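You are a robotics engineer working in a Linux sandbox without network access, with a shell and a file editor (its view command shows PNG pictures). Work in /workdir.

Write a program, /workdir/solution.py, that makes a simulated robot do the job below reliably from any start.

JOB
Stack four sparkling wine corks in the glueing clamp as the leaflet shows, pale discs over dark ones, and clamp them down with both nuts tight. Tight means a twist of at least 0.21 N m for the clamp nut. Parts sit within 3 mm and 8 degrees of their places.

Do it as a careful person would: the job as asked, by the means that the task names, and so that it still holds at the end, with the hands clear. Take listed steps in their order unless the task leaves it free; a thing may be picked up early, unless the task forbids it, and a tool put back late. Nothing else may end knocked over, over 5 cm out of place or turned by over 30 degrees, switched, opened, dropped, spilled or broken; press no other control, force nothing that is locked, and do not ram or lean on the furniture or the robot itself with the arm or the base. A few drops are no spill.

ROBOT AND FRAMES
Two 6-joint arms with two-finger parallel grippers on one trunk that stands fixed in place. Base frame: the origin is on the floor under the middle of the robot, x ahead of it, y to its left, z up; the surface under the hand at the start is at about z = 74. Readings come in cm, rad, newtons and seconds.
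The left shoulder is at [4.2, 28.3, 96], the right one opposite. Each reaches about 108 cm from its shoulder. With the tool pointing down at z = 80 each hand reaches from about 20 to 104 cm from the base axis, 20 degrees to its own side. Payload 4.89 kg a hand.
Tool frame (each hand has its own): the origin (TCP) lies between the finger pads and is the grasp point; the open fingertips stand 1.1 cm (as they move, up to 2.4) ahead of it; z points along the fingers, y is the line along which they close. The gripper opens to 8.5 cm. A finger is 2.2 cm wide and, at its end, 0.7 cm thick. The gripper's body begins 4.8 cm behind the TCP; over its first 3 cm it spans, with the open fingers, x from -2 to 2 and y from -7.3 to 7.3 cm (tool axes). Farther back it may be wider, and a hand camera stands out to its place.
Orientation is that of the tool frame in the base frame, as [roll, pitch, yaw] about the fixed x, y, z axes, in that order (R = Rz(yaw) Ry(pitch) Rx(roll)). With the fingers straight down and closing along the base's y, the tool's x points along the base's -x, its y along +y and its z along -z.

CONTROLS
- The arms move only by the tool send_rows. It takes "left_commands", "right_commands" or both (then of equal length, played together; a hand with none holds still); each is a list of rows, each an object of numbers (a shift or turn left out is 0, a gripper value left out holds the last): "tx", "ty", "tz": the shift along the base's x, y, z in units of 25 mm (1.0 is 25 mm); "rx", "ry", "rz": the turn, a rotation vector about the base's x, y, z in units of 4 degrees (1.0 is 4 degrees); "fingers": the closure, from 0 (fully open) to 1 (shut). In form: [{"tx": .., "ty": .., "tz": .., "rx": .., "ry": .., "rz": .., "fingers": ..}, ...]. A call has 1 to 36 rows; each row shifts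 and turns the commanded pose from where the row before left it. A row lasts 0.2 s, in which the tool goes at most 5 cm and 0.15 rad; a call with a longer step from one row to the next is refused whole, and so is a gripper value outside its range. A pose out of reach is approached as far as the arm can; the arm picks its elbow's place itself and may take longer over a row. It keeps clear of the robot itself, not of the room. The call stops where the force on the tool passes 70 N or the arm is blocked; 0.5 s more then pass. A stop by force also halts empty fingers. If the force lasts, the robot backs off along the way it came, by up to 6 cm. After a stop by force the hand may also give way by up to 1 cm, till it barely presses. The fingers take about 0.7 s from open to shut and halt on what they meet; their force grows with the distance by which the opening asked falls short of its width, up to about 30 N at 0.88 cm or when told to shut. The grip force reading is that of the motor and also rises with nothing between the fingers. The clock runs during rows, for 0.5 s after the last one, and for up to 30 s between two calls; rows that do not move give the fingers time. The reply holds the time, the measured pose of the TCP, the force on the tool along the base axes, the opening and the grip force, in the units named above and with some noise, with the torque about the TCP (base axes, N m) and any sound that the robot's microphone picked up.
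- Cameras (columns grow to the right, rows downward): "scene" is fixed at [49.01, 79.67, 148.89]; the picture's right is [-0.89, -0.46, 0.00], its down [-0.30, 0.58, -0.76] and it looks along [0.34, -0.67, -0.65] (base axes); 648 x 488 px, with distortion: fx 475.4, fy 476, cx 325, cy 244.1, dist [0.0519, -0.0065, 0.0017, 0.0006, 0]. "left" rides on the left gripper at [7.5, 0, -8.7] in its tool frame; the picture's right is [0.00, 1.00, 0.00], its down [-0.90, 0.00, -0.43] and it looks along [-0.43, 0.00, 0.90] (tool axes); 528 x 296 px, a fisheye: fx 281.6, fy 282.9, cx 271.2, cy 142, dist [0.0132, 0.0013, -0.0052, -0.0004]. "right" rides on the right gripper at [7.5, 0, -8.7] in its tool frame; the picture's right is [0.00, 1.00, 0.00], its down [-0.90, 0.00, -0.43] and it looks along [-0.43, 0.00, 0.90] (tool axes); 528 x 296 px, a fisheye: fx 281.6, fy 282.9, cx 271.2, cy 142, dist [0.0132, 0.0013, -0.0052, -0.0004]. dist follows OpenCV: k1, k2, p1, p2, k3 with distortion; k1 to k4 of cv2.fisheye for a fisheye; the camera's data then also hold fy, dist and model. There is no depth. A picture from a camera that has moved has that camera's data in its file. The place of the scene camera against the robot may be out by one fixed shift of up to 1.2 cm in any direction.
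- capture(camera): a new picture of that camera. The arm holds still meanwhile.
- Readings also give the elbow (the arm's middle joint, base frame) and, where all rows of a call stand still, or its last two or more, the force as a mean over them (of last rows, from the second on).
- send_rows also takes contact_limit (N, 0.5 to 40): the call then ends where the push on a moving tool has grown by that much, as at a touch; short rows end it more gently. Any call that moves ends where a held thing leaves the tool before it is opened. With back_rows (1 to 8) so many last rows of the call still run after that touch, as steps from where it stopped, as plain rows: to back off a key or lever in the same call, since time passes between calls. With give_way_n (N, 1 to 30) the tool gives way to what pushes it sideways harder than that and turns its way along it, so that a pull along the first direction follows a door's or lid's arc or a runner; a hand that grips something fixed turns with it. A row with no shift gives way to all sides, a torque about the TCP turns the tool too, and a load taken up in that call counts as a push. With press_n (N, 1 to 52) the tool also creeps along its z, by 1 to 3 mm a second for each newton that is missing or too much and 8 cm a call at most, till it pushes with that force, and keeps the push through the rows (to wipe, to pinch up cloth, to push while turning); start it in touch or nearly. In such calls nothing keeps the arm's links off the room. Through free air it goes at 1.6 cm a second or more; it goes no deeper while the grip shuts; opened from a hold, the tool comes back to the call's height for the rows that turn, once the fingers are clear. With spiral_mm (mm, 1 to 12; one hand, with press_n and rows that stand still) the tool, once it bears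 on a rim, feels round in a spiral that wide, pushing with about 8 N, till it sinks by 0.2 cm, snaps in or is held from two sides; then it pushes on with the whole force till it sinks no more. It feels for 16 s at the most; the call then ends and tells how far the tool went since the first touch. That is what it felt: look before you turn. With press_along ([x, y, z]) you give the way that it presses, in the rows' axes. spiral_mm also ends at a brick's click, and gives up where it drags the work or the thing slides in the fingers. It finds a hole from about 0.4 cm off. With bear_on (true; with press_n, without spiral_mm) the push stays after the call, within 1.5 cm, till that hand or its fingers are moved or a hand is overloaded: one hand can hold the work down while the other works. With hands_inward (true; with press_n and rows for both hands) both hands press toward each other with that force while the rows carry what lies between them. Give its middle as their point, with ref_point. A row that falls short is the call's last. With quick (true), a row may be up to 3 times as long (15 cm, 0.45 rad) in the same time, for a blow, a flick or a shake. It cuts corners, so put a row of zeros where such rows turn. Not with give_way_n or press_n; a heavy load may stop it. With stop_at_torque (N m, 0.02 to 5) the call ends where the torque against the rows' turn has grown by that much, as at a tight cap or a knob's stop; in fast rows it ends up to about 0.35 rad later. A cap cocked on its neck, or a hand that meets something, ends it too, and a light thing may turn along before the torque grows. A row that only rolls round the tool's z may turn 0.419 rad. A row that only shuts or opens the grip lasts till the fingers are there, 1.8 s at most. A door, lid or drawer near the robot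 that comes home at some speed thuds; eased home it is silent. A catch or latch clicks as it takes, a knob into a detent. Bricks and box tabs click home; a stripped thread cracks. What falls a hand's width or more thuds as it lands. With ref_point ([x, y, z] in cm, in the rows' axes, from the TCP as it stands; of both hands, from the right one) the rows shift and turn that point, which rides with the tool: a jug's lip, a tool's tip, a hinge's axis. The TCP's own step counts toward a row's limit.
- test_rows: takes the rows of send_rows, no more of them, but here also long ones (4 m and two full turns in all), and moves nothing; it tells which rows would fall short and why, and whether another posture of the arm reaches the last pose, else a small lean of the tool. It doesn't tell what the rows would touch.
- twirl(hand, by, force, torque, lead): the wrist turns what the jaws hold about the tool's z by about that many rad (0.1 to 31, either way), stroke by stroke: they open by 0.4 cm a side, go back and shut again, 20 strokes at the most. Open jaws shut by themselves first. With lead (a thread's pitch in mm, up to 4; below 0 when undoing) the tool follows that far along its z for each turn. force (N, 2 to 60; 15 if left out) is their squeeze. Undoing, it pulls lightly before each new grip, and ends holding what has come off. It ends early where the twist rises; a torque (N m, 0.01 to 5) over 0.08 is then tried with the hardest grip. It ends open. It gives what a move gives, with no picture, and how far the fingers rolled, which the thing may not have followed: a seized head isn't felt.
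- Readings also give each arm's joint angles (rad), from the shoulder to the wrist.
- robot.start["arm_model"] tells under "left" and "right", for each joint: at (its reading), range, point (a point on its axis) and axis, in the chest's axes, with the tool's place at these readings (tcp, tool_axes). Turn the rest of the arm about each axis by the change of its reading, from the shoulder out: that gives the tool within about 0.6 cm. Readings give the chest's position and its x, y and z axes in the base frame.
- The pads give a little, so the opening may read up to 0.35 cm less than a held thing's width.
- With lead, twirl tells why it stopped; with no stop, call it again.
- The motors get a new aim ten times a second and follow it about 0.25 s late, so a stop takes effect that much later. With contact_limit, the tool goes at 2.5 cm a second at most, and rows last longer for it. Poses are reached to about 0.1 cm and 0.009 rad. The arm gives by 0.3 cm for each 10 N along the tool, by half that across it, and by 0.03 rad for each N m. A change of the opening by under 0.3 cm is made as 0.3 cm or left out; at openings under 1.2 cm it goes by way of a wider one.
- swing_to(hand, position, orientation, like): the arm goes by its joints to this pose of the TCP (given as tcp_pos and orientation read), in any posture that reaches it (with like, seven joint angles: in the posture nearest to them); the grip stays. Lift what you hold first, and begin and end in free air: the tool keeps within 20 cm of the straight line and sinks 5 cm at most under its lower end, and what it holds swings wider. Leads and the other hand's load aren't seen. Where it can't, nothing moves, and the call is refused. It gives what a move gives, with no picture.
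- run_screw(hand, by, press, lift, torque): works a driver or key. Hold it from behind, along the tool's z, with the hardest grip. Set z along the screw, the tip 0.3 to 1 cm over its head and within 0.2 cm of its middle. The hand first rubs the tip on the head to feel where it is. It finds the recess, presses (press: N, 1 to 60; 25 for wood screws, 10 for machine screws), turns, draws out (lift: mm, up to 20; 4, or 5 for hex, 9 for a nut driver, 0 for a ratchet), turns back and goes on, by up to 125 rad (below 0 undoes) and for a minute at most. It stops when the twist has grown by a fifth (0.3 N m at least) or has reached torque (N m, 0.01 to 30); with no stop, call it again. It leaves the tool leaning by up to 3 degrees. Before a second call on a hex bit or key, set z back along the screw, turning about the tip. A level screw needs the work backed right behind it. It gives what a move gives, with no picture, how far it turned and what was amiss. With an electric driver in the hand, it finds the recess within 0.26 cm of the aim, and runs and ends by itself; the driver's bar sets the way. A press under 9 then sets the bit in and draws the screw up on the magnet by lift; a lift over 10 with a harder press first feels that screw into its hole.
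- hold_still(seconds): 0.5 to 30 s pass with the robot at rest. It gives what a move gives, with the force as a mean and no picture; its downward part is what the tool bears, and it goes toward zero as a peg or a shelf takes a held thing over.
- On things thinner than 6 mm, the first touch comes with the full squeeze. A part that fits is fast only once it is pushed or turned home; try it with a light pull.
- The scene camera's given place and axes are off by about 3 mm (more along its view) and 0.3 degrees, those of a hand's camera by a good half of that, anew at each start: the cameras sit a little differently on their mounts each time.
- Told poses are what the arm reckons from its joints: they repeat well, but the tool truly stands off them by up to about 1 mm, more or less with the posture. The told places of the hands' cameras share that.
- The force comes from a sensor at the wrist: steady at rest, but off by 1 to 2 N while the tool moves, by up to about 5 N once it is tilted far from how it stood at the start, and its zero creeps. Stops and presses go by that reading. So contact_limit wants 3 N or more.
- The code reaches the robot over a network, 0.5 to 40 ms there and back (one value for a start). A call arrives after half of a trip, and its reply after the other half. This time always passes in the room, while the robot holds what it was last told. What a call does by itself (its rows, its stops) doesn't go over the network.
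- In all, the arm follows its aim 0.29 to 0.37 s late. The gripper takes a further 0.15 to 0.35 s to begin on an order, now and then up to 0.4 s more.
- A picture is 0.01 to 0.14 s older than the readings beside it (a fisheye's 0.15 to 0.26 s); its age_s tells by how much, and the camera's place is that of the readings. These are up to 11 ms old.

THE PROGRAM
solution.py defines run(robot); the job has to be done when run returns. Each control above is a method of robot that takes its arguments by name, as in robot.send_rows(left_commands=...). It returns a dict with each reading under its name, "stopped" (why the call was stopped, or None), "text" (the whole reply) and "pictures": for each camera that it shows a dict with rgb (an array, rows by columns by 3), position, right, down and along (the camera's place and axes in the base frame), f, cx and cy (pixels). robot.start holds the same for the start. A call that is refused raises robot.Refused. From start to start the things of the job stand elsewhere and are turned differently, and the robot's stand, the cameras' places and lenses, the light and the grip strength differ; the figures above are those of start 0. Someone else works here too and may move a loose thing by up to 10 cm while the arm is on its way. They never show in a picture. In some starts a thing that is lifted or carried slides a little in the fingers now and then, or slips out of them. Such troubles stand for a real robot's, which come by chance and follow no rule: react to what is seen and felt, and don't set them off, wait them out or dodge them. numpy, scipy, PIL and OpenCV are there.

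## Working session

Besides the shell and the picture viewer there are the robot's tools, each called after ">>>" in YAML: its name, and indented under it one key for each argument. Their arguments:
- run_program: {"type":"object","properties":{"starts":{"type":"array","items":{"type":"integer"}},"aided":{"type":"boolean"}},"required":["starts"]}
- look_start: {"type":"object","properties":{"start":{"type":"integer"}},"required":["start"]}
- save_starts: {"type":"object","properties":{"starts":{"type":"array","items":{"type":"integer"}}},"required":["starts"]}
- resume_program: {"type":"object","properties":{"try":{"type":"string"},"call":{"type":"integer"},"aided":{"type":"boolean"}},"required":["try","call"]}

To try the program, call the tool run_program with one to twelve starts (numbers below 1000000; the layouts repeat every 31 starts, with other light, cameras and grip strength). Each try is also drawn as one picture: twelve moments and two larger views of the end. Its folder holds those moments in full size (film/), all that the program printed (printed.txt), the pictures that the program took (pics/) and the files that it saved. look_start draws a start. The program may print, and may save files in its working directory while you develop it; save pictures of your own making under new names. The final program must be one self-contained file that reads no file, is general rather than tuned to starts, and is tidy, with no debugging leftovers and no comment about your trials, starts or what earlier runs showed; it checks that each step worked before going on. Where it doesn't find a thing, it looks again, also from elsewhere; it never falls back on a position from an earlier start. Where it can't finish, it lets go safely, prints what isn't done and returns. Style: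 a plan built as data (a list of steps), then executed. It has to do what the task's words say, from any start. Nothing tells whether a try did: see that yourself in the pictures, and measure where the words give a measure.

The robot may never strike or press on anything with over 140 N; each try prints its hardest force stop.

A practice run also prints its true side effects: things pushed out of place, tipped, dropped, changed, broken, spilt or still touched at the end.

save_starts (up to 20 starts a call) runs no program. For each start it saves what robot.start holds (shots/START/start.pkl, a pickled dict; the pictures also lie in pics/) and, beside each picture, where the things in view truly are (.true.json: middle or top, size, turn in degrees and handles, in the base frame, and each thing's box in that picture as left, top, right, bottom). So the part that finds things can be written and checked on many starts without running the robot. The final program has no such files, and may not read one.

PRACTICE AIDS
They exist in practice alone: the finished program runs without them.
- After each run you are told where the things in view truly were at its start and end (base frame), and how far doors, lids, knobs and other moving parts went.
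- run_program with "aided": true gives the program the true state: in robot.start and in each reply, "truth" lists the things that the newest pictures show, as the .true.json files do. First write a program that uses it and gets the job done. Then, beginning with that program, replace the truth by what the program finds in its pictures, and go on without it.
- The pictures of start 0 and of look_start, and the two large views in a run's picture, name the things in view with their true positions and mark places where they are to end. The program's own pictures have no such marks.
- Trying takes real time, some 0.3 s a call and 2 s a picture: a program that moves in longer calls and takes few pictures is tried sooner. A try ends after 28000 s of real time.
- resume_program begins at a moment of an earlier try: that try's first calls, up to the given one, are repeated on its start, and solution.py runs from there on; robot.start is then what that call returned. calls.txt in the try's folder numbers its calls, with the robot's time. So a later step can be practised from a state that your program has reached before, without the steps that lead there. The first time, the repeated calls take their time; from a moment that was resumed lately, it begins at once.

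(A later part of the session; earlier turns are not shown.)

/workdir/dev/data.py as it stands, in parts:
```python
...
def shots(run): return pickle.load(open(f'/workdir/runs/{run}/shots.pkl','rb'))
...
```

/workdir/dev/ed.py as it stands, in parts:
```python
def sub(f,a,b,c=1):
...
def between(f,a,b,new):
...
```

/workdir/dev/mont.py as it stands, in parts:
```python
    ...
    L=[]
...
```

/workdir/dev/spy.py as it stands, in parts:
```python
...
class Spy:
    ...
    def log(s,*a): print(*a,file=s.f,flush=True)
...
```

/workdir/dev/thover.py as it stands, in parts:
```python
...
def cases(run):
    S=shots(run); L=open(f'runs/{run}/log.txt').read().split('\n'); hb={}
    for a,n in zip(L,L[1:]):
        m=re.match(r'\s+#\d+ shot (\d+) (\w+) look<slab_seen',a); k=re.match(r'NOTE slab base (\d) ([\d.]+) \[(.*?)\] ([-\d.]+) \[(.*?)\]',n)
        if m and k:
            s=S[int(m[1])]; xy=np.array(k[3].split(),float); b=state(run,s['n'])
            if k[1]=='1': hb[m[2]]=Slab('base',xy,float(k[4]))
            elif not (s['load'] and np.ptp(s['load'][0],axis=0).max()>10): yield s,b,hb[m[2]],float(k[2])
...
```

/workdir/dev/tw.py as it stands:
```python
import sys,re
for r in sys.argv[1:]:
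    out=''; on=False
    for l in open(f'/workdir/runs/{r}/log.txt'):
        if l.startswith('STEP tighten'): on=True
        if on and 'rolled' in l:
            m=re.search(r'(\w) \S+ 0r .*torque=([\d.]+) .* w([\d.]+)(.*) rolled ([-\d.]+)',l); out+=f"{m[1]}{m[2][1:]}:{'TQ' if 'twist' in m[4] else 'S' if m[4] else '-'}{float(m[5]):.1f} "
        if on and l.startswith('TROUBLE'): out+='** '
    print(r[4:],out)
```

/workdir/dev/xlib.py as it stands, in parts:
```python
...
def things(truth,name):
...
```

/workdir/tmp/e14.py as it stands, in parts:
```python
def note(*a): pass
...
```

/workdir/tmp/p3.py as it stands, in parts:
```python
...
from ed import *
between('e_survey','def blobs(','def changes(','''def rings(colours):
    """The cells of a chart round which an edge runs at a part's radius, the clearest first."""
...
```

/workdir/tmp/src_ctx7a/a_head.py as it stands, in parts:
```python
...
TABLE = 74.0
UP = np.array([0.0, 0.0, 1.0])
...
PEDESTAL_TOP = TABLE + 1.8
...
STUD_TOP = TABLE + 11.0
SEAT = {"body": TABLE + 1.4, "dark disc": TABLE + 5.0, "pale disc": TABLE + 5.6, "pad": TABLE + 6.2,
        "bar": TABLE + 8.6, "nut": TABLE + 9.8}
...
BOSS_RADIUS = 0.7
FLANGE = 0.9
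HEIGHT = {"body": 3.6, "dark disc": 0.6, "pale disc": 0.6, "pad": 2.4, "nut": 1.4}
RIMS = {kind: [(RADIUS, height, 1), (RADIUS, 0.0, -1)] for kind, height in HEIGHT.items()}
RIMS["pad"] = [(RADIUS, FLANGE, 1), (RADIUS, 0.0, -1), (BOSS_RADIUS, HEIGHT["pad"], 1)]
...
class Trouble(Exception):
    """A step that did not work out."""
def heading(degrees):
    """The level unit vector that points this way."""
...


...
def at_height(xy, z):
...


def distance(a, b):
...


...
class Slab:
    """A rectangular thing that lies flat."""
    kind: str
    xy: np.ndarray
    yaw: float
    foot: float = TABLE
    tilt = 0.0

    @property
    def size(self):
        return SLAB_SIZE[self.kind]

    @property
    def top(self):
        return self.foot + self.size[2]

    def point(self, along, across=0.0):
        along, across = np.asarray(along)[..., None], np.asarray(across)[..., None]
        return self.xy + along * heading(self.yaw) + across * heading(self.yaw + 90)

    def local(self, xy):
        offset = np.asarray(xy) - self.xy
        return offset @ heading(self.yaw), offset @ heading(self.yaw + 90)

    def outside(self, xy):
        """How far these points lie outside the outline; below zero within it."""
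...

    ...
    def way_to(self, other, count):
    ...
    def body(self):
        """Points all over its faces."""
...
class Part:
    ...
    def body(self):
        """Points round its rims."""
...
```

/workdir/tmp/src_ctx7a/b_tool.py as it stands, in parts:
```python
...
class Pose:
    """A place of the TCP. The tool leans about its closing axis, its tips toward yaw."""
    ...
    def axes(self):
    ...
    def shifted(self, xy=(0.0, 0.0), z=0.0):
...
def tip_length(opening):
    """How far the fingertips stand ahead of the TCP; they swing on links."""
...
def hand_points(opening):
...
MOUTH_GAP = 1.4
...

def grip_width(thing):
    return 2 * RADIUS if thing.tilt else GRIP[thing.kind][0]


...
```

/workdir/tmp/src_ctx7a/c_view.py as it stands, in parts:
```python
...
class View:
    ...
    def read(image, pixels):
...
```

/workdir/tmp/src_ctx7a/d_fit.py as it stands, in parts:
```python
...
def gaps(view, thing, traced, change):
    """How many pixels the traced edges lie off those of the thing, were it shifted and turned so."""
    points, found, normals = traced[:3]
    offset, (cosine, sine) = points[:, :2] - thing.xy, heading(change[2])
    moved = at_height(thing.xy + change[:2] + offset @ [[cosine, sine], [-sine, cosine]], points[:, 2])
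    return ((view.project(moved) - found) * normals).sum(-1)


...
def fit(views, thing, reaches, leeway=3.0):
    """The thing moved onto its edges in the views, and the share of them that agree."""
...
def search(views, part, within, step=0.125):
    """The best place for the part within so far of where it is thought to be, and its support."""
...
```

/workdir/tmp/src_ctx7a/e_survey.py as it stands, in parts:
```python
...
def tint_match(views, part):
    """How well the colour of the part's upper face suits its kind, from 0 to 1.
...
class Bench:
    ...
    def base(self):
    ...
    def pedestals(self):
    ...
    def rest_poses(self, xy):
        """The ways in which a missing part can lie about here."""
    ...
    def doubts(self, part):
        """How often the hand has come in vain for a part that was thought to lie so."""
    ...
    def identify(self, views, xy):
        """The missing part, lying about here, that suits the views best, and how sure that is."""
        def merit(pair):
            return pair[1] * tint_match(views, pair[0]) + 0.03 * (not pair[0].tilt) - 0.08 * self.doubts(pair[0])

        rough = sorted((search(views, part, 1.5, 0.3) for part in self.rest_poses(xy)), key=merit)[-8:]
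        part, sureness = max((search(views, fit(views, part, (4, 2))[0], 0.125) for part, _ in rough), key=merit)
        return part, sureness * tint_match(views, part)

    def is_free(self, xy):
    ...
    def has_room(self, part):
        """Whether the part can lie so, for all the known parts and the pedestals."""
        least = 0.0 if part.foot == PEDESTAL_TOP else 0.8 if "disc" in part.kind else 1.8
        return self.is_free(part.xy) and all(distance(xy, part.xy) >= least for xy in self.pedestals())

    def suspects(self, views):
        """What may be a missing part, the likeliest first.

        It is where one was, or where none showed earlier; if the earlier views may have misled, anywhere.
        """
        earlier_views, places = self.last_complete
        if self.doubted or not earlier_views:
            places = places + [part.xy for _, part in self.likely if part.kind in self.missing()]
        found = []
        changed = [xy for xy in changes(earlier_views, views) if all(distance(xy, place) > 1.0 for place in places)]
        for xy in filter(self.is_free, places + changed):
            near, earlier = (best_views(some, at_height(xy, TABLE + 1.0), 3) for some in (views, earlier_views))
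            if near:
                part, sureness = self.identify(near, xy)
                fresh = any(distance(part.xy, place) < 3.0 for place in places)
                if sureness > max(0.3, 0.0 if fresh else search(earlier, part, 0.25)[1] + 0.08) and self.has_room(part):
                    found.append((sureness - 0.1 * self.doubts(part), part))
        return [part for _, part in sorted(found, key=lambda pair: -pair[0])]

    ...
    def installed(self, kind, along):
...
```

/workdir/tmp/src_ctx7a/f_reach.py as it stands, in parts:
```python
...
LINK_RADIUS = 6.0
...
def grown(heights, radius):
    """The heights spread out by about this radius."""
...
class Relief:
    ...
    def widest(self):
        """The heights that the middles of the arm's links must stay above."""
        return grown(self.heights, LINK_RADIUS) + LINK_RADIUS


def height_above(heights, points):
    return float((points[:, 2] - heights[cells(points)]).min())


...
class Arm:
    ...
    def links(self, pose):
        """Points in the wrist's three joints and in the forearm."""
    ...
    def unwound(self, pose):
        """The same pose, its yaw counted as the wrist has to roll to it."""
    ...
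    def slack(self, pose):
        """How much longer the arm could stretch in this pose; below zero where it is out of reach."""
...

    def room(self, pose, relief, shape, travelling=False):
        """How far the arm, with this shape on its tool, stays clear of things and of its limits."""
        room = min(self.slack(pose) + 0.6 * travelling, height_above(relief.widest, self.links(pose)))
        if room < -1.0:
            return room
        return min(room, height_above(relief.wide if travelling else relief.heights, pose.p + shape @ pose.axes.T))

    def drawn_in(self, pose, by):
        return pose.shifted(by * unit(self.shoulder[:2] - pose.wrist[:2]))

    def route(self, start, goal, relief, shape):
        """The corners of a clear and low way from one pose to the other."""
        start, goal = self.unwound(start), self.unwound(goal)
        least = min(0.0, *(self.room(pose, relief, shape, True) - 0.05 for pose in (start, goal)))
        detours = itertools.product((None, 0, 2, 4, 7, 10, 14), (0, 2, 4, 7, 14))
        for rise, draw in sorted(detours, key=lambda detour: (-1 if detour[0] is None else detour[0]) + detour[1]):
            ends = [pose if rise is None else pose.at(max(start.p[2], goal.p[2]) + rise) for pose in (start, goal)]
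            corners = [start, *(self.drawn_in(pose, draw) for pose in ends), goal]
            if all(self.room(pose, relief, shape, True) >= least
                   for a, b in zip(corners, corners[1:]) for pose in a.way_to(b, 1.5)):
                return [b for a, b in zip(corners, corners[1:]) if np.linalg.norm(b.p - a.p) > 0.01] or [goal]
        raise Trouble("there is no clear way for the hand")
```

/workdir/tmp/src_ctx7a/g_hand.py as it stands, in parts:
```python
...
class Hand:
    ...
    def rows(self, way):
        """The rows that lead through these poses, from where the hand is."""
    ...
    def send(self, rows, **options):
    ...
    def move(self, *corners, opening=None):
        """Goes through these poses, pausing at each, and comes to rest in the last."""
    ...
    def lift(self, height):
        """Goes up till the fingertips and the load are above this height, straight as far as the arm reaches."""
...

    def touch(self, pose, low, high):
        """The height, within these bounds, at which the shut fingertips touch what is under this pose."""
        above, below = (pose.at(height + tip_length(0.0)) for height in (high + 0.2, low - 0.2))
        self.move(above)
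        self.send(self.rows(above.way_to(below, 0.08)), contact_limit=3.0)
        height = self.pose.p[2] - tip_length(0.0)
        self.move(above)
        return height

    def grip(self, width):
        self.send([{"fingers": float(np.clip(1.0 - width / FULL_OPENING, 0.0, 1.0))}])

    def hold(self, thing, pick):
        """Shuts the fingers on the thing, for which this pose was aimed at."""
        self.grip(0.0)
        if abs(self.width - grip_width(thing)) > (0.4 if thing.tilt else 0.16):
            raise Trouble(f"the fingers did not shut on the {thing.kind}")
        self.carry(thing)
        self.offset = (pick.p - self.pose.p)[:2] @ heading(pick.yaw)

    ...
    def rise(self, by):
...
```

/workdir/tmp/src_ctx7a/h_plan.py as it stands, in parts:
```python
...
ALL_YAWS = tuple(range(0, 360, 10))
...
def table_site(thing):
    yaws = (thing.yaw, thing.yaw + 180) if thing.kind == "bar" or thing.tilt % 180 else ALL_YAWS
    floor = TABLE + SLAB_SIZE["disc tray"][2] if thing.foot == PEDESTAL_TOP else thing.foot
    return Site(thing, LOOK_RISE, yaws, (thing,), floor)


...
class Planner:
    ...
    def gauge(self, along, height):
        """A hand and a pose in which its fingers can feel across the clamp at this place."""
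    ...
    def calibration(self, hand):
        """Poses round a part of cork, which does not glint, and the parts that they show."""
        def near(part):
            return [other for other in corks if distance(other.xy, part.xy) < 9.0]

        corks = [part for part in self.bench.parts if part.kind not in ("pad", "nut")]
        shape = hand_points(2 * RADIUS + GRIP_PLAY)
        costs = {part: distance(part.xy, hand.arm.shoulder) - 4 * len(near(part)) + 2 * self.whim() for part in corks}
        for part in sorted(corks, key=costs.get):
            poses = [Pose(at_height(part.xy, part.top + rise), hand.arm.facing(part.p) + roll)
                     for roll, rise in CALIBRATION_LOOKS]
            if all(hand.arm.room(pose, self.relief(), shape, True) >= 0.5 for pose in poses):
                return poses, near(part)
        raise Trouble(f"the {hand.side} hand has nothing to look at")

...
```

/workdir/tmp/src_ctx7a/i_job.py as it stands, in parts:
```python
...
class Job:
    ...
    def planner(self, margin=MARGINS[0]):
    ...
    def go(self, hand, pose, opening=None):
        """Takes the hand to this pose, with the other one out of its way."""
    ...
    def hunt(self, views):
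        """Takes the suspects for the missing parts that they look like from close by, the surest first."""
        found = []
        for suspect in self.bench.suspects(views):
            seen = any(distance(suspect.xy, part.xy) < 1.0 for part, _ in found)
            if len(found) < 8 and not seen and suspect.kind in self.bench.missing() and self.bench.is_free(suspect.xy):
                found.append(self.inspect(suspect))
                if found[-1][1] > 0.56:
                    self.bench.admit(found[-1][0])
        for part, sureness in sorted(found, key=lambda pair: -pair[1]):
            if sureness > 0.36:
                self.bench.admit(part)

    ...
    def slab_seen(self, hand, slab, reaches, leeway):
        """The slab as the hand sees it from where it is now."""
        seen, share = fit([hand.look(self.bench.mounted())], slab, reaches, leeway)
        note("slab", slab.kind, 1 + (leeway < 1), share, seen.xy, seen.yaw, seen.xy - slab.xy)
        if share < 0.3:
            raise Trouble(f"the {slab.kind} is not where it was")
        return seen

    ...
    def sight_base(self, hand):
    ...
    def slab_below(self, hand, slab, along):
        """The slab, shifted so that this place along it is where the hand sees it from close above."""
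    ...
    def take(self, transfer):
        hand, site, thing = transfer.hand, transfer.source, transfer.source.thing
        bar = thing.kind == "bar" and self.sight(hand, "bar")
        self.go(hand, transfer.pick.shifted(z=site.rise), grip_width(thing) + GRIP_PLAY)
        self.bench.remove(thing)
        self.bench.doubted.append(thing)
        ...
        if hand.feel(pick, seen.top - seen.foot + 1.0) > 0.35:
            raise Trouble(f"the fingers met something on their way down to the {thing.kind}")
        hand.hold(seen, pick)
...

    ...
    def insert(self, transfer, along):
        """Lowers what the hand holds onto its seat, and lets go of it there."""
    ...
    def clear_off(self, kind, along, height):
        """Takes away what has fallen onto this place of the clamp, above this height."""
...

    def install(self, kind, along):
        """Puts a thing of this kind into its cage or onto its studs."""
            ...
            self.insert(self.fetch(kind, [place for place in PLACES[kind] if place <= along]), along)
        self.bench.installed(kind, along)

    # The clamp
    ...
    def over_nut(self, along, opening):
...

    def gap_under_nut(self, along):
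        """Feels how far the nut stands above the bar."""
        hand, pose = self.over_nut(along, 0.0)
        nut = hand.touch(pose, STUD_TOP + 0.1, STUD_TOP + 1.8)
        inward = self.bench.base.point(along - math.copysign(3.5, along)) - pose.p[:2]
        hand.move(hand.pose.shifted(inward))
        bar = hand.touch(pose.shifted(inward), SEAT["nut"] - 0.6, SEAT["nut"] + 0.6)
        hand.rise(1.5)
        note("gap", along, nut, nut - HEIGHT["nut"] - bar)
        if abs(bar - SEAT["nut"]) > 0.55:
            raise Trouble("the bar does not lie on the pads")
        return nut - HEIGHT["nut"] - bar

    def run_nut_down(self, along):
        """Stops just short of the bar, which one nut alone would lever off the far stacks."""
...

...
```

```bash
cd /workdir && cat > tmp/t3.py <<'E'
import sys; sys.path.insert(0,'dev')
from data import *
import re,os
for run in sorted(os.listdir('runs')):
    if run[:3] not in('025','027'): continue
    L=open(f'runs/{run}/log.txt').read().split('\n'); S=None
    for i,l in enumerate(L):
        if l.startswith('TROUBLE') and ('did not shut' in l or 'met something' in l or 'not where' in l):
            S=S or shots(run)
            j=max(k for k in range(i) if ' shot ' in L[k]); a=int(L[j].split()[2])
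            print('==',run,l)
            for k in range(j+1,i): print('    ',L[k][:170])
            if a+1>=len(S): continue
            A,B=S[a]['truth'],S[a+1]['truth']; P=S[a-1]['truth']
            def diff(A,B):
                out=[]
                for t in A:
                    if not any(u['name']==t['name'] and np.linalg.norm(np.subtract(u['centre'],t['centre']))<0.25 for u in B): out.append((t['name'],t['centre'],t.get('tilt')))
                return out
            print('   before look:',diff(P,A),'->',diff(A,P))
            print('   after look:',diff(A,B),'->',diff(B,A))
E
python3 tmp/t3.py | cut -c1-260
```

```text
== 025_start12 TROUBLE the fingers did not shut on the pad
     NOTE part pad 0.65 1.0 0.84 [-0.07  0.02]
       #187 t431.5 r feel<take<fetch<install 15r contact_limit=6.0 [94.02, -5.89, 77.57] y60.2 l19.8 F[0.0, 0.1, 0.1] w2.52
       #188 t432.8 r grip<hold<take<fetch 1r  [94.02, -5.89, 77.57] y60.2 l19.8 F[0.1, -0.1, 0.2] w0.0
   before look: [] -> []
   after look: [('press pad', [94.3, -5.5, 75.2], 0)] -> [('press pad', [91.7, -11.8, 75.2], 0)]
== 025_start12 TROUBLE the base is not where it was
     NOTE slab base 2 0.12 [82.08  8.23] 97.64 [ 0.03 -0.3 ]
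   before look: [] -> []
   after look: [] -> []
== 025_start12 TROUBLE the base is not where it was
     NOTE slab base 2 0.17 [82.16  8.22] 97.67 [-0.15 -0.1 ]
   before look: [] -> []
   after look: [] -> []
== 025_start12 TROUBLE the base is not where it was
     NOTE slab base 2 0.28 [82.07  8.29] 97.61 [-0.26 -0.04]
   before look: [] -> []
   after look: [] -> []
== 025_start12 TROUBLE the base is not where it was
     NOTE slab base 2 0.15 [82.06  8.31] 97.62 [-0.24 -0.03]
   before look: [] -> []
   after look: [] -> []
== 025_start12 TROUBLE the base is not where it was
     NOTE slab base 2 0.2 [82.22  8.22] 97.71 [-0.1  -0.09]
   before look: [] -> []
   after look: [] -> []
== 025_start12 TROUBLE the base is not where it was
     NOTE slab base 2 0.24 [82.16  8.23] 97.7 [-0.14 -0.07]
   before look: [] -> []
   after look: [] -> []
== 025_start12 TROUBLE the base is not where it was
     NOTE slab base 2 0.26 [82.18  8.21] 97.65 [-0.13 -0.11]
   before look: [] -> []
   after look: [] -> []
== 025_start12 TROUBLE the base is not where it was
     NOTE slab base 2 0.08 [82.08  8.27] 97.58 [-0.18 -0.08]
   before look: [] -> []
   after look: [] -> []
== 025_start12 TROUBLE the base is not where it was
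     NOTE slab base 2 0.24 [82.18  8.2 ] 97.69 [-0.19 -0.13]
== 025_start2 TROUBLE the fingers did not shut on the body
     NOTE part body 0.74 1.0 0.87 [-0.04  0.02]
       #120 t300.1 l feel<take<fetch<install 15r contact_limit=6.0 [85.16, 42.86, 78.24] y79.9 l-0.0 F[0.2, 0.1, -0.2] w4.25
       #121 t302.3 l grip<hold<take<fetch 1r  [85.15, 42.86, 78.24] y79.9 l-0.0 F[0.3, -0.4, 0.1] w0.0
   before look: [('cork body', [88.1, 12.3, 84.4], 0)] -> [('cork body', [87.8, 12.2, 77.2], 0)]
   after look: [('cork body', [85.1, 42.9, 76.2], 0)] -> [('cork body', [86.9, 51.6, 76.2], 0)]
== 025_start5 TROUBLE the body is not where it was
     NOTE part body 0.1 0.04 0.12 [ 0.28 -0.61]
   before look: [('cork body', [82.5, 14.6, 84.3], 0), ('cork body', [79.0, 44.5, 76.2], 0)] -> [('cork body', [82.4, 14.7, 77.2], 0), ('cork body', [83.5, 51.3, 76.2], 0)]
   after look: [] -> []
== 027_start40 TROUBLE the fingers did not shut on the nut
     NOTE part nut 0.89 1.0 0.82 [-0.07 -0.09]
       #280 t579.2 l feel<take<fetch<install 15r contact_limit=6.0 [89.69, 26.66, 76.47] y-0.0 l-0.0 F[0.7, 1.2, 1.5] g0.0 w4.16
       #281 t581.5 l grip<hold<take<fetch 1r  [89.7, 26.66, 76.49] y-0.0 l-0.0 F[0.8, 1.2, 1.4] g31.7 w0.0
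   before look: [('press pad', [75.6, 5.7, 81.4], 0)] -> [('pale cork disc', [80.7, 8.0, 79.9], 0)]
   after look: [] -> []
== 027_start44 TROUBLE the fingers did not shut on the body
     NOTE part body 0.78 1.0 0.93 [0.1  0.02]
       #40 t84.7 l feel<take<fetch<install 15r contact_limit=6.0 [84.59, 46.13, 78.13] y89.8 l0.2 F[0.0, -0.1, -0.2] g0.1 w4.16
       #41 t86.1 l grip<hold<take<fetch 1r  [84.58, 46.13, 78.13] y89.8 l0.0 F[0.1, 0.2, -0.1] g18.2 w0.0
   before look: [] -> []
   after look: [('cork body', [84.6, 46.2, 76.2], 0)] -> [('cork body', [83.3, 43.4, 76.2], 0)]
== 027_start47 TROUBLE the fingers did not shut on the body
     NOTE part body 0.75 1.0 0.9 [0.05 0.06]
       #88 t190.6 l feel<take<fetch<install 15r contact_limit=6.0 [70.47, 43.85, 78.2] y80.0 l0.0 F[0.2, -0.1, 0.5] g0.0 w4.25
       #89 t192.9 l grip<hold<take<fetch 1r  [70.47, 43.85, 78.2] y80.0 l0.0 F[0.3, -0.2, 0.6] g29.7 w0.0
   before look: [('cork body', [89.9, 14.9, 84.4], 0)] -> [('cork body', [89.8, 15.0, 77.2], 0)]
   after look: [('cork body', [70.4, 43.8, 76.2], 0)] -> [('cork body', [77.7, 47.5, 76.2], 0)]
== 027_start52 TROUBLE the fingers did not shut on the pad
     NOTE part pad 0.76 1.0 0.73 [-0.17 -0.05]
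       #37 t74.9 r feel<take<shift<bring_within_reach 15r contact_limit=6.0 [85.5, -4.84, 77.4] y70.0 l0.1 F[-0.4, 0.2, 0.4] g0.0 w2.53
       #38 t76.6 r grip<hold<take<shift 1r  [85.5, -4.84, 77.4] y70.0 l0.1 F[-0.5, -0.2, 0.5] g14.5 w0.0
   before look: [] -> []
   after look: [('press pad', [85.5, -4.9, 75.2], 0)] -> [('press pad', [83.5, 1.8, 75.2], 0)]
== 027_start55 TROUBLE the fingers did not shut on the body
     NOTE part body 0.75 1.0 0.93 [-0.11  0.04]
       #146 t309.1 l feel<take<fetch<install 15r contact_limit=6.0 [83.29, 45.98, 78.13] y-89.9 l-0.3 F[0.4, 0.4, 0.2] g0.2 w4.17
       #147 t311.0 l grip<hold<take<fetch 1r  [83.29, 45.98, 78.15] y-89.9 l-0.3 F[0.0, 0.2, -0.1] g16.0 w0.0
   before look: [('cork body', [88.1, 9.7, 84.4], 1)] -> [('cork body', [88.0, 9.7, 77.2], 0)]
   after look: [('cork body', [83.3, 46.1, 76.2], 0)] -> [('cork body', [90.3, 48.8, 76.2], 0)]
== 027_start55 TROUBLE the dark disc is not where it was
     NOTE part dark disc 0.71 1.0 0.16 [-0.12  0.06]
   before look: [('cork body', [87.6, -1.6, 84.2], 0)] -> [('cork body', [87.6, -1.5, 77.2], 0)]
   after look: [] -> []
== 027_start55 TROUBLE the dark disc is not where it was
     NOTE part dark disc 0.76 1.0 0.25 [0.05 0.03]
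   before look: [('dark cork disc', [88.2, 15.1, 82.9], 0)] -> [('dark cork disc', [88.2, 15.3, 79.3], 0)]
   after look: [] -> []
== 027_start55 TROUBLE the fingers did not shut on the dark disc
     NOTE part dark disc 0.52 1.0 0.4 [-0.1  -0.18]
       #390 t814.4 l feel<take<fetch<install 14r contact_limit=6.0 [73.23, 1.2, 77.62] y60.1 l-0.2 F[-0.4, 0.4, 0.0] g0.0 w4.17
       #391 t815.8 l grip<hold<take<fetch 1r  [73.22, 1.19, 77.61] y60.1 l0.3 F[-0.7, 1.1, -0.6] g11.3 w0.0
   before look: [] -> []
   after look: [] -> []
== 027_start55 TROUBLE the fingers did not shut on the dark disc
     NOTE slab base 2 0.96 [87.78  6.97] 87.69 [-0.22  0.11]
       #517 t1054.8 l feel<gauge<clear_off<install 18r contact_limit=6.0 [88.14, 15.42, 82.19] y87.9 l-0.3 F[-0.2, 0.9, -0.2] g0.0 w5.52
       #518 t1056.0 l grip<gauge<clear_off<install 1r  [88.14, 15.42, 82.19] y87.9 l-0.3 F[-0.1, 0.9, -0.5] g0.1 w2.52
     NOTE gauge 8.4 79.6 2.52
       #519 t1057.3 l grip<release<back_out<clear_off 1r  [88.14, 15.42, 82.19] y87.9 l-0.3 F[-0.1, 0.9, -0.3] g0.0 w5.52
       #520 t1058.3 l lift<back_out<clear_off<install 2r  [88.09, 15.45, 88.39] y87.9 l-0.0 F[-0.5, 0.4, -0.5] g0.0 w5.52
       #521 t1059.5 l move<lift<back_out<clear_off 3r  [88.14, 15.37, 88.43] y87.9 l-0.3 F[-0.6, 0.8, 0.1] g0.2 w5.52
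     TROUBLE the fallen dark disc is out of reach
       #522 t1063.5 l move<travel<go<take 16r  [70.89, 30.07, 82.54] y49.1 l-45.1 F[-0.9, 1.0, 1.3] g0.1 w4.12
       #523 t1067.1 l feel<take<shift<fetch 14r contact_limit=6.0 [70.83, 29.99, 76.84] y49.0 l-45.1 F[-0.5, 1.6, 1.7] g0.1 w4.12 STOP stopped in row 14 (left hand): the force
       #524 t1068.7 l grip<hold<take<shift 1r  [70.89, 30.02, 77.04] y49.2 l-45.0 F[0.5, 2.9, 6.0] g12.0 w0.0
   before look: [] -> []
   after look: [] -> []
== 027_start55 TROUBLE the dark disc is not where it was
     NOTE part dark disc 0.31 1.0 0.36 [ 0.17 -0.3 ]
   before look: [('dark cork disc', [87.9, 3.9, 82.9], 0)] -> [('dark cork disc', [87.8, 4.1, 79.3], 0)]
   after look: [] -> []
== 027_start56 TROUBLE the fingers met something on their way down to the body
     NOTE part body 0.75 1.0 0.97 [ 0.01 -0.02]
       #78 t163.8 l feel<take<fetch<install 15r contact_limit=6.0 [70.82, 48.99, 80.22] y90.2 l0.0 F[0.0, 0.1, 1.0] g0.4 w4.12 STOP stopped in row 12 (left hand): the force on
   before look: [] -> []
   after look: [('cork body', [70.7, 49.0, 76.2], 0)] -> [('cork body', [73.3, 47.3, 76.2], 0)]
== 027_start57 TROUBLE the body is not where it was
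     NOTE part body 0.1 0.0 0.16 [0.35 0.42]
   before look: [('cork body', [89.3, 43.4, 76.2], 0), ('cork body', [84.5, 14.8, 84.3], 0)] -> [('cork body', [86.9, 50.7, 76.2], 0), ('cork body', [84.2, 14.8, 77.2], 0)]
   after look: [('cork body', [86.9, 50.7, 76.2], 0)] -> [('cork body', [86.5, 52.0, 76.2], 0)]
== 027_start57 TROUBLE the base is not where it was
     NOTE slab base 2 0.0 [84.67 12.19] 90.87 [0.11 0.  ]
   before look: [('clamp base', [84.3, 12.0, 79.5], 0), ('cork body', [84.3, 9.2, 77.2], 0), ('dark cork disc', [84.1, 20.4, 79.3], 0), ('pale cork disc', [84.1, 20.4, 79.9], 0), ('cork body', [84.2, 20.4, 77.2], 0), ('dark cork disc', [84.3, 14.8, 79.3], 0), 
   after look: [('pale cork disc', [84.7, 4.2, 83.0], 1)] -> [('pale cork disc', [74.0, -31.6, 76.1], 0)]
```

```bash
cd /workdir && awk '/STEP put a pale disc into cage 3/,/NOTE survey/' runs/027_start57/log.txt | cut -c1-190 | head -50; python3 - <<'E'
import sys; sys.path.insert(0,'dev')
from data import *
S=shots('027_start57')
last=None
for i,s in enumerate(S):
    b=[(t['centre'],t.get('turn')) for t in s['truth'] if t['name']=='clamp base']
    if b!=last: print(i,s['n'],s['name'],b)
    last=b
E
```

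```text
STEP put a pale disc into cage 3 call 188
  #189 t407.2 l move<travel<go<take 17r  [72.99, -25.42, 83.59] y-50.2 l9.9 F[-0.9, -0.1, 0.0] g0.1 w4.12
  #190 shot 51 left look<part_below<take<fetch
NOTE part pale disc 0.91 1.0 0.84 [-0.3  -0.24]
  #191 t410.6 l feel<take<fetch<install 14r contact_limit=6.0 [72.65, -25.67, 77.53] y-50.2 l9.9 F[-0.3, -0.6, -0.5] g0.0 w4.12
  #192 t411.8 l grip<hold<take<fetch 1r  [72.63, -25.65, 77.62] y-49.6 l10.2 F[-0.5, -1.6, 1.8] g32.2 w3.07
  #193 t413.2 l move<take<fetch<install 4r  [72.62, -25.66, 83.49] y-50.2 l9.9 F[-0.4, -0.4, 0.1] g31.3 w3.07
  #194 t417.1 l move<travel<go<hover 16r  [84.62, 9.68, 84.42] y-89.2 l9.7 F[-0.9, -0.1, -0.5] g31.0 w3.07
  #195 shot 52 left look<slab_seen<slab_below<hover
NOTE slab base 2 1.0 [84.34 12.11] 91.04 [-0.13 -0.  ]
  #196 t419.5 l feel<insert<install<perform 8r contact_limit=6.0 [84.4, 9.56, 81.89] y-88.7 l10.2 F[-1.4, -0.9, 1.7] g31.9 w3.07 STOP stopped in row 8 (left hand): the force on the tool chan
NOTE short 0.51
  #197 t420.7 l grip<release<insert<install 1r  [84.4, 9.58, 81.86] y-88.7 l10.2 F[-0.7, -0.4, 0.4] g0.0 w4.19
  #198 t421.9 l move<rise<insert<install 3r  [84.36, 9.58, 84.86] y-88.7 l10.3 F[-0.3, -0.4, -0.5] g0.0 w4.19
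STEP put a pale disc into cage 4 call 198
  #199 t426.2 l move<travel<go<take 18r  [42.02, 45.96, 101.96] y-0.2 l-0.3 F[-0.7, -0.4, 1.1] g0.0 w4.19
  #200 t429.4 r move<travel<go<take 13r  [74.92, -30.95, 83.56] y10.1 l-10.0 F[-0.4, 0.0, 0.1] g0.2 w4.12
  #201 shot 53 right look<part_below<take<fetch
NOTE part pale disc 0.93 1.0 0.85 [-0.76 -0.55]
  #202 t432.9 r feel<take<fetch<install 14r contact_limit=6.0 [74.05, -31.5, 77.56] y10.1 l-10.0 F[0.1, 0.2, 0.4] g0.0 w4.12
  #203 t434.3 r grip<hold<take<fetch 1r  [74.05, -31.48, 77.58] y10.1 l-10.2 F[0.3, 0.0, 0.9] g31.8 w3.07
  #204 t435.7 r move<take<fetch<install 4r  [74.17, -31.53, 83.56] y10.1 l-10.0 F[-0.1, 0.5, -0.5] g31.6 w3.07
  #205 t439.5 r move<travel<go<hover 16r  [84.67, 3.11, 84.25] y-90.2 l-9.2 F[-3.3, -11.8, -2.3] g31.8 w3.07
  #206 t440.7 r move<travel<go<hover 3r  [84.7, 4.05, 84.5] y-88.3 l-10.7 F[-2.0, 0.3, 0.6] g31.9 w3.07
  #207 shot 54 right look<slab_seen<slab_below<hover
NOTE slab base 2 0.0 [84.67 12.19] 90.87 [0.11 0.  ]
TROUBLE the base is not where it was
  #208 t441.9 r lift<let_go<recover<perform 2r  [84.73, 3.96, 91.52] y-88.3 l-10.8 F[0.8, 0.7, 0.0] g31.7 w3.07
  #209 t443.1 r move<lift<let_go<recover 3r  [84.51, 3.92, 91.48] y-88.3 l-10.8 F[0.1, 0.9, 0.2] g31.8 w3.07
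  #210 t447.0 r move<travel<go<set_down 16r  [74.1, -31.49, 83.6] y9.9 l-9.7 F[0.0, 0.0, 0.0] g31.6 w3.07
  #211 t450.6 r feel<set_down<let_go<recover 15r contact_limit=6.0 [74.11, -31.5, 77.58] y10.3 l-10.0 F[0.1, -0.3, 0.7] g32.2 w3.07
  #212 t451.8 r grip<release<set_down<let_go 1r  [74.11, -31.5, 77.58] y10.3 l-10.0 F[0.1, -0.3, 0.1] g0.0 w4.19
  #213 t453.2 r move<rise<set_down<let_go 4r  [74.11, -31.49, 83.59] y10.4 l-9.8 F[0.6, 0.0, 0.4] g0.0 w4.19
  #214 t456.4 r move<travel<go<survey 13r  [37.96, -26.98, 101.9] y-0.1 l-0.3 F[0.2, 0.2, 0.2] g0.0 w4.19
  #215 t459.0 l move<travel<go<survey 10r  [70.06, 45.96, 97.01] y0.0 l0.1 F[-1.0, -0.1, 0.7] g0.0 w8.49
  #216 shot 55 left look<survey<recover<perform
  #217 t461.0 l move<travel<go<survey 7r  [84.99, 37.05, 97.02] y0.1 l10.1 F[-1.5, -0.4, -0.4] g0.1 w8.49
  #218 shot 56 left look<survey<recover<perform
  #219 t463.3 l move<travel<go<survey 8r  [83.01, 15.04, 96.99] y0.1 l10.1 F[-0.7, 0.1, 0.8] g0.1 w8.49
  #220 shot 57 left look<survey<recover<perform
  #221 t465.1 l move<travel<go<survey 6r  [69.95, 6.01, 97.06] y0.2 l0.2 F[0.5, 0.0, 0.4] g0.1 w8.49
  #222 shot 58 left look<survey<recover<perform
  #223 t468.8 l move<travel<go<survey 15r  [42.04, 46.01, 101.92] y-0.4 l-0.0 F[-0.3, -0.7, 0.3] g0.1 w8.49
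  #224 t472.2 r move<travel<go<survey 14r  [79.98, -7.97, 96.98] y-0.2 l10.0 F[-0.1, 0.2, -0.2] g0.1 w8.53
  #225 shot 59 right look<survey<recover<perform
  #226 t474.3 r move<travel<go<survey 7r  [84.01, -27.12, 97.0] y-0.2 l10.0 F[0.1, 0.5, 0.4] g0.0 w8.53
  #227 shot 60 right look<survey<recover<perform
  #228 t476.1 r move<travel<go<survey 6r  [69.96, -21.95, 97.03] y0.1 l0.1 F[0.3, 0.4, 0.3] g0.1 w8.53
  #229 shot 61 right look<survey<recover<perform
  #230 t493.3 r move<travel<go<inspect 16r  [74.17, -30.59, 81.77] y-102.2 l15.0 F[-0.1, 0.5, 0.8] g0.0 w8.53
0 3 look<survey<perform<perform_ [([84.4, 12.0, 79.5], None)]
18 51 look<part_below<take<fetch [([84.3, 12.0, 79.5], None)]
54 207 look<slab_seen<slab_below<hover [([85.9, 17.2, 79.5], None)]
83 340 look<survey<bring_within_reach<perform [([85.8, 17.2, 79.5], None)]
```

```bash
cd /workdir && python3 dev/tw.py $(cd runs; ls -d 027*) | cut -c1-260
```

```text
start40 l.3:-2.5 l.3:TQ1.7 l.3:-2.5 l.3:TQ0.0 l.3:TQ0.5 l.3:TQ0.0 l.3:TQ0.1 
start44 r.3:-2.5 l.3:-2.5 r.3:-2.5 l.3:-2.5 r.3:-2.5 l.3:TQ0.0 r.3:TQ0.6 l.3:-2.5 r.3:-2.5 l.3:-2.5 r.27:TQ0.0 l.27:TQ0.0 
start45 l.3:-2.5 l.3:TQ1.7 l.3:-2.5 l.3:TQ0.3 l.3:TQ0.0 l.3:TQ0.3 l.3:TQ0.2 
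start46 r.3:-2.5 l.3:TQ0.7 r.3:TQ0.0 l.3:TQ0.2 r.3:TQ0.0 l.3:TQ0.0 
start47 r.3:TQ1.7 l.3:TQ0.0 r.3:TQ0.0 l.3:TQ0.0 
start48 r.3:-2.5 l.3:-2.5 r.3:-2.5 l.3:TQ0.0 r.3:TQ0.1 l.3:TQ0.0 r.3:TQ0.0 l.3:TQ0.0 
start50 r.3:-2.5 l.3:TQ1.7 r.3:-2.5 l.3:TQ0.0 r.3:TQ0.1 l.3:TQ0.0 r.3:TQ0.1 
start52 l.3:TQ0.7 l.3:-2.5 l.3:-2.5 l.3:TQ0.7 l.3:-2.5 l.3:-2.5 l.3:-2.5 l.3:-2.5 l.3:-2.5 l.3:TQ0.8 l.27:TQ0.3 l.3:-2.5 
start53 r.3:-2.5 l.3:-2.5 r.3:-2.5 l.3:TQ0.3 r.3:TQ0.0 l.3:TQ0.3 r.3:TQ0.2 l.3:TQ0.3 
start55 r.3:-2.5 l.3:S1.8 r.3:TQ0.4 l.3:TQ0.2 r.3:TQ0.0 l.3:TQ1.5 
start56 r.3:-2.5 l.3:-2.5 r.3:TQ0.3 l.3:TQ0.5 r.3:TQ0.7 l.3:TQ0.0 
start57 l.3:TQ0.2 l.3:-2.5 l.3:TQ0.3 l.3:TQ0.0 l.3:TQ0.3 l.3:TQ0.0 
```

```bash
cd /workdir; python3 - <<'E'
import re,os,glob
for f in sorted(glob.glob('runs/02[0457]*/log.txt')):
    L=open(f).read().split('\n')
    for i,l in enumerate(L):
        m=re.search(r't[\d.]+ (\w) (move\S*|lift\S*) (\d+)r .*F\[(.*?)\]',l)
        if m:
            F=[float(x) for x in m[4].split(',')]
            again=m[2].startswith('move<travel') and int(m[3])<=3 and 'move<travel' in L[i-1] and f' {m[1]} ' in L[i-1]
            if max(abs(F[0]),abs(F[1]))>4.5 or abs(F[2])>6 or again or 'STOP' in l: print(f[5:-8],'AGAIN' if again else '',l[:150])
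E
cat dev/tplan.py
```

```text
020_start26    #404 t807.5 r move<take<fetch<install 4r  [92.71, -21.69, 83.51] y-89.8 l-9.8 F[-0.6, -0.2, -0.5] w0.0 STOP stopped in row 4 (right hand): the held 
024_start23 AGAIN   #150 t335.1 l move<travel<go<gauge 2r  [71.02, 25.09, 88.91] y148.1 l-0.0 F[0.7, 0.1, 0.9] w5.51
024_start23 AGAIN   #282 t599.8 l move<travel<go<gauge 2r  [71.07, 25.11, 88.83] y147.9 l-0.3 F[0.4, -0.1, 1.6] w5.51
024_start23 AGAIN   #372 t804.5 l move<travel<go<gauge 2r  [85.17, 16.25, 88.88] y148.8 l-0.0 F[-0.7, 0.5, 1.1] w5.51
024_start23 AGAIN   #460 t991.4 l move<travel<go<gauge 2r  [67.25, 27.46, 88.92] y148.5 l-0.1 F[0.7, 0.6, 2.1] w5.51
025_start10    #234 t520.4 r move<take<fetch<install 4r  [95.32, -11.04, 83.56] y20.0 l10.3 F[0.3, 0.7, 0.0] w0.0 STOP stopped in row 4 (right hand): the held thin
025_start10 AGAIN   #319 t699.8 r move<travel<go<take 1r  [93.26, -18.59, 82.33] y-151.0 l-0.3 F[-0.3, 0.5, 0.3] w4.12
025_start11    #203 t448.6 r move<travel<go<hover 26r  [72.84, -19.9, 90.21] y-6.5 l-20.2 F[-0.8, -0.1, 0.1] w0.0 STOP stopped in row 11 (right hand): the held thi
025_start5    #262 t559.4 l move<take<fetch<install 4r  [67.07, 13.9, 82.51] y83.2 l0.2 F[-0.9, -0.3, 0.0] w0.0 STOP stopped in row 4 (left hand): the held thing 
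027_start46    #201 t437.1 r move<take<fetch<install 4r  [93.99, -23.08, 83.35] y89.8 l0.1 F[-0.3, 0.5, -0.2] g28.5 w0.0 STOP stopped in row 4 (right hand): the he
027_start57    #205 t439.5 r move<travel<go<hover 16r  [84.67, 3.11, 84.25] y-90.2 l-9.2 F[-3.3, -11.8, -2.3] g31.8 w3.07
027_start57 AGAIN   #206 t440.7 r move<travel<go<hover 3r  [84.7, 4.05, 84.5] y-88.3 l-10.7 F[-2.0, 0.3, 0.6] g31.9 w3.07
import sys; sys.path.insert(0,'dev')
from data import *
class Fake:
    def __init__(s,i): s.start=pickle.load(open(f'shots/{i}/start.pkl','rb'))
def tryroute(pl,t):
    h=t.hand; w=GRIP[t.source.thing.kind][0]
    a,b=t.pick.shifted(z=t.source.rise),t.place.shifted(z=t.target.rise)
    load=(t.source.thing.body()-t.pick.p)@t.pick.axes
    try:
        r=h.arm.route(a,b,pl.relief(t.source.thing),np.concatenate([hand_points(w),load]))
        L=sum(np.linalg.norm(q.p-p.p) for p,q in zip([a]+r,r))-np.linalg.norm(a.p-b.p)
        return '!' if L>15 else ''
    except Trouble: return 'NOROUTE'
def name(t): return f"{t.hand.side[0]}{t.pick.lean:.0f}"
def apply(b,t):
    th,new=t.source.thing,t.target.thing
    if th.kind=='bar': b.slabs['bar']=new
    else: b.parts=[new if p is th else p for p in b.parts]
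for i in map(int,sys.argv[1:]):
    b=pickle.load(open(f'tmp/bench{i}.pkl','rb')); b.parts=[Part(p.kind,p.p) for p in b.parts]; R=Fake(i); H=[Hand(R,s,dict(R.start)) for s in('left','right')]
    out=f'{i}: '; t0=time.time()
    try:
        pl=Planner(b,H); out+=' '.join(f'{c[0].kind[0]}{len(c)}' for c in (pl.calibration(h)[1] for h in H))+' '
        if pl.nut_slack(b.base)<0:
            way,blocking,holds=pl.base_move(); goal=way[-1]
            out+=f'MOVE {goal.xy-b.base.xy} {goal.yaw-b.base.yaw:.0f} '
            for th in blocking:
                t=Planner(b,H).relay(table_site(th),th.xy,lambda s:0.0,way); out+=f'clear {th.kind} {name(t)} '; apply(b,t)
            out+=str([(h.hand.side[0],h.along,round(h.pose.yaw),h.pose.lean) for h in holds])+' '; b.slabs['base']=goal
        for kind,places in(('body',CAGES),('dark disc',CAGES),('pale disc',CAGES),('pad',CAGES),('bar',(0.,)),('nut',STUDS)):
            places=sorted(places,key=lambda a:-b.base.point(a)[1]); out+='| '
            for k,along in enumerate(places):
                things=lambda:[b.slabs['bar']] if kind=='bar' else b.loose(kind)
                if not things(): out+='none '; continue
                for n in range(3):
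                    pl=Planner(b,H); targets=[clamp_site(b.base,kind,a) for a in places[k:]]
                    
                    try: t=pl.next_transfer(things(),targets)
                    except Trouble: t=Planner(b,H,0,MARGINS[1]).next_transfer(things(),targets); out+='tight:'
                    out+=name(t)+tryroute(pl,t)
                    if t.target is targets[0]: pl.slab_look(t.hand,b.base); break
                    out+='>P>' if t.target.thing.foot>75 else '>T>'; apply(b,t)
                out+=' '
                if kind=='bar': pl.slab_look(t.hand,b.slabs['bar']); del b.slabs['bar']; b.bar_on=True
                else:
                    b.parts.remove(t.source.thing)
                    if kind!='nut': b.stacks[CAGES.index(along)].append(kind)
    except Trouble as e: out+=f'TROUBLE {e}'
    print(out,f'{time.time()-t0:.0f}s',flush=True)
```

```bash
cd /workdir && cat dev/ed.py dev/build.sh && cat > tmp/p1.py <<'E'
import sys; sys.path.insert(0,'dev')
from ed import *
sub('a_head','''    foot: float = TABLE
    tilt = 0.0
''','''    foot: float = TABLE
    tilt = 0.0
    has_yaw = True
''')
sub('a_head','''    @property
    def top(self):
        return self.body()[:, 2].max()
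''','''    @property
    def top(self):
        return self.body()[:, 2].max()

    @property
    def has_yaw(self):
        return self.tilt % 180 != 0
''')
sub('d_fit','heading(change[2])\n','heading(change[2] * thing.has_yaw)\n')
sub('h_plan','''if thing.kind == "bar" or thing.tilt % 180 else ALL_YAWS''','''if thing.has_yaw else ALL_YAWS''')

between('f_reach','    def room(self, pose','    def drawn_in(','''    def ease(self, pose, relief, travelling=False):
        """How far the arm stays within its reach, and its links clear of things."""
        return min(self.slack(pose) + 0.6 * travelling, height_above(relief.widest, self.links(pose)))

    def room(self, pose, relief, shape, travelling=False):
        """The same with this shape on its tool."""
        ease = self.ease(pose, relief, travelling)
        return ease if ease < -1.0 else min(ease, relief.under(pose, shape, travelling))

''')
between('f_reach','    def route(self','        detours = ','''    def route(self, start, goal, relief, shape):
        """The corners of a clear and low way from one pose to the other. Near either, less room will do."""
        def passable(pose):
            return self.ease(pose, relief, True) >= least_ease and (relief.under(pose, shape, True) >= 0.0 or any(
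                distance(pose.p, end.p) < 2.5 and relief.under(pose, shape) >= least for end, least in tight.items()))

        start, goal = self.unwound(start), self.unwound(goal)
        least_ease = min(0.0, *(self.ease(end, relief, True) - 0.05 for end in (start, goal)))
        tight = {end: min(0.0, relief.under(end, shape) - 0.05) for end in (start, goal)}
''')
sub('f_reach','''            if all(self.room(pose, relief, shape, True) >= least
                   for a, b in zip(corners, corners[1:]) for pose in a.way_to(b, 1.5)):
''','''            if all(passable(pose) for a, b in zip(corners, corners[1:]) for pose in a.way_to(b, 1.5)):
''')
sub('f_reach','''        return grown(self.heights, LINK_RADIUS) + LINK_RADIUS
''','''        return grown(self.heights, LINK_RADIUS) + LINK_RADIUS

    def under(self, pose, shape, travelling=False):
        """The room under a shape that rides on the tool."""
        return height_above(self.wide if travelling else self.heights, pose.p + shape @ pose.axes.T)
''')

sub('e_survey','''        def merit(pair):
            return pair[1] * tint_match(views, pair[0]) + 0.03 * (not pair[0].tilt) - 0.08 * self.doubts(pair[0])

        rough = sorted((search(views, part, 1.5, 0.3) for part in self.rest_poses(xy)), key=merit)[-8:]
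        part, sureness = max((search(views, fit(views, part, (4, 2))[0], 0.125) for part, _ in rough), key=merit)
        return part, sureness * tint_match(views, part)
''','''        def rated(part, within, step):
            part, sureness = search(views, part, within, step)
            return part, sureness * tint_match(views, part) * self.has_room(part)

        def merit(pair):
            return pair[1] + 0.03 * (not pair[0].tilt) - 0.08 * self.doubts(pair[0])

        rough = sorted((rated(part, 1.5, 0.3) for part in self.rest_poses(xy)), key=merit)[-8:]
        return max((rated(fit(views, part, (4, 2))[0], 0.125, 0.125) for part, _ in rough), key=merit)
''')
sub('e_survey','''        """Whether the part can lie so, for all the known parts and the pedestals."""
        least = 0.0 if part.foot == PEDESTAL_TOP else 0.8 if "disc" in part.kind else 1.8
        return self.is_free(part.xy) and all(distance(xy, part.xy) >= least for xy in self.pedestals())
''','''        """Whether the part can lie so, for all the known things."""
        least = 0.0 if part.foot == PEDESTAL_TOP else 0.8 if "disc" in part.kind else 1.8
        return (self.is_free(part.xy) and all(distance(xy, part.xy) >= least for xy in self.pedestals())
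                and (part.foot > TABLE or all(slab.outside(part.xy) > -0.3 for slab in self.slabs.values())))
''')
sub('e_survey','''search(earlier, part, 0.25)[1] + 0.08) and self.has_room(part):''','''search(earlier, part, 0.25)[1] + 0.08):''')
sub('i_job','''            if sureness > 0.36:
''','''            if sureness > (0.36 if part.kind in SHINY else 0.48):
''')
sub('a_head','''FLANGE = 0.9
''','''FLANGE = 0.9
SHINY = ("pad", "nut")
''')
sub('h_plan','''part.kind not in ("pad", "nut")]''','''part.kind not in SHINY]''')

between('g_hand','    def touch(self','    def grip(self','''    def touch(self, pose, within, force=3.0):
        """Comes down slowly past the pose till it pushes so hard; tells how far above the pose that was."""
        above = pose.shifted(z=within)
        self.move(above)
        self.send(self.rows(above.way_to(pose.shifted(z=-within), 0.08)), contact_limit=force)
        excess = self.pose.p[2] - pose.p[2]
        self.move(above)
        return excess

''')
sub('b_tool','''def grip_width(thing):''','''def poke(xy, height, yaw, lean=0.0):
    """The pose in which the shut fingers end at this place, with their lower edge if they lean."""
    edge = np.array([1.1 * np.sign(round(lean)), 0.0, tip_length(0.0)])
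    return Pose(at_height(xy, height) - Pose(UP, yaw, lean).axes @ edge, yaw, lean)


def grip_width(thing):''')
between('i_job','    def gap_under_nut(','    def run_nut_down(','''    def gap_under_nut(self, along):
        """Feels how far the nut stands above the bar."""
        hand, pose = self.over_nut(along, 0.0)
        nut = 0.7 + hand.touch(poke(pose.p[:2], SEAT["nut"] + HEIGHT["nut"] + 0.7, pose.yaw), 1.0)
        inward = self.bench.base.point(along - math.copysign(3.5, along))
        hand.move(hand.pose.shifted(inward - pose.p[:2]))
        bar = hand.touch(poke(inward, SEAT["nut"], pose.yaw), 0.8)
        hand.rise(1.5)
        note("gap", along, nut, bar, nut - bar)
        if abs(bar) > 0.55:
            raise Trouble("the bar does not lie on the pads")
        return nut - bar

''')
sub('i_job','''    def install(self, kind, along):''','''    def press_stack(self, along):
        """Presses on the pad, and so feels whether all under it is there and lies flat."""
        hand, pose = self.planner().gauge(along, SEAT["bar"])
        self.sight_base(hand)
        self.go(hand, poke(hand.base.point(along), STUD_TOP + MOUTH_GAP, pose.yaw, pose.lean), 0.0)
        boss = self.slab_below(hand, hand.base, along).point(along)
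        excess = hand.touch(poke(boss, SEAT["bar"], pose.yaw, pose.lean), 1.0, 10.0)
        hand.lift(STUD_TOP + MOUTH_GAP)
        note("stack", hand.side, pose.lean, excess)
        if excess > 0.3:
            self.clear_off("pad", along, SEAT["pad"])
        if abs(excess) > 0.3:
            raise Trouble("the stack is not of the right height")

    def install(self, kind, along):''')
sub('i_job','''        self.bench.installed(kind, along)
''','''        if kind == "pad":
            self.press_stack(along)
        self.bench.installed(kind, along)
''')
E
python3 tmp/p1.py && sh dev/build.sh && python3 - <<'E'
import sys; sys.path.insert(0,'/workdir/dev')
from data import *
for lean in (0,20,-20):
    p=poke([80,0],82.6,30,lean); pts=p.p+hand_points(0.0)@p.axes.T; k=pts[:,2].argmin(); print(lean,p.p,pts[:,2].min(),pts[pts[:,2]<pts[k,2]+1e-3].mean(0))
E
cat tmp/e14.py
```

```text
def sub(f,a,b,c=1):
    f='/workdir/src/'+f.removesuffix('.py')+'.py' if '/' not in f else f
    s=open(f).read(); assert a in s,(f,a); open(f,'w').write(s.replace(a,b) if c==0 else s.replace(a,b,c))
def between(f,a,b,new):
    f='/workdir/src/'+f.removesuffix('.py')+'.py' if '/' not in f else f
    s=open(f).read(); i=s.index(a); j=s.index(b,i) if b else len(s); open(f,'w').write(s[:i]+new+s[j:])
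#!/bin/sh
cd /workdir && cat src/*.py > solution.py && for f in "$@"; do cat $f >> solution.py; done; python3 -c "import ast;ast.parse(open('/workdir/solution.py').read())"
0 [80.    0.   84.97] 82.6 [80.   0.  82.6]
20 [80.19  0.11 85.2 ] 82.6 [80.   0.  82.6]
-20 [79.81 -0.11 85.2 ] 82.6 [80.   0.  82.6]

def note(*a): pass
def run(robot):
    job=Job(robot); np.set_printoptions(precision=3,suppress=True)
    L,R=job.hands
    R.rise(3); R.move(PARK['right'])
    for h,xy in ((L,(81.62,22.55)),(R,(82.12,-2.92)),(L,(81.62,22.55))):
        for tips,dx in ((84.05,0),(83.85,0),(84.4,0),(84.05,.15)):
            yaw=h.arm.facing(np.array(xy)); p=pinch(at_height(np.array(xy)+dx*heading(yaw),85.),tips,3.0,yaw,0.)
            h.move(p.shifted(z=3),opening=4.1); h.feel(p,2); t0=h.reading('torque')[2]; h.grip(0.); out=f"{h.side} {tips} {dx} w{h.width} g{h.reading('gripper_force')} t0 {t0} {h.reading('torque')[2]}: "
            for k in range(7):
                h.send([dict(rz=-2.0)]*2+[STILL]*2); out+=f"{h.reading('torque')[2]-t0:.2f} "
            print(out,h.reading('contact_force')); h.release(); h.rise(3)
        h.move(h.pose.shifted(z=8),PARK[h.side])
```

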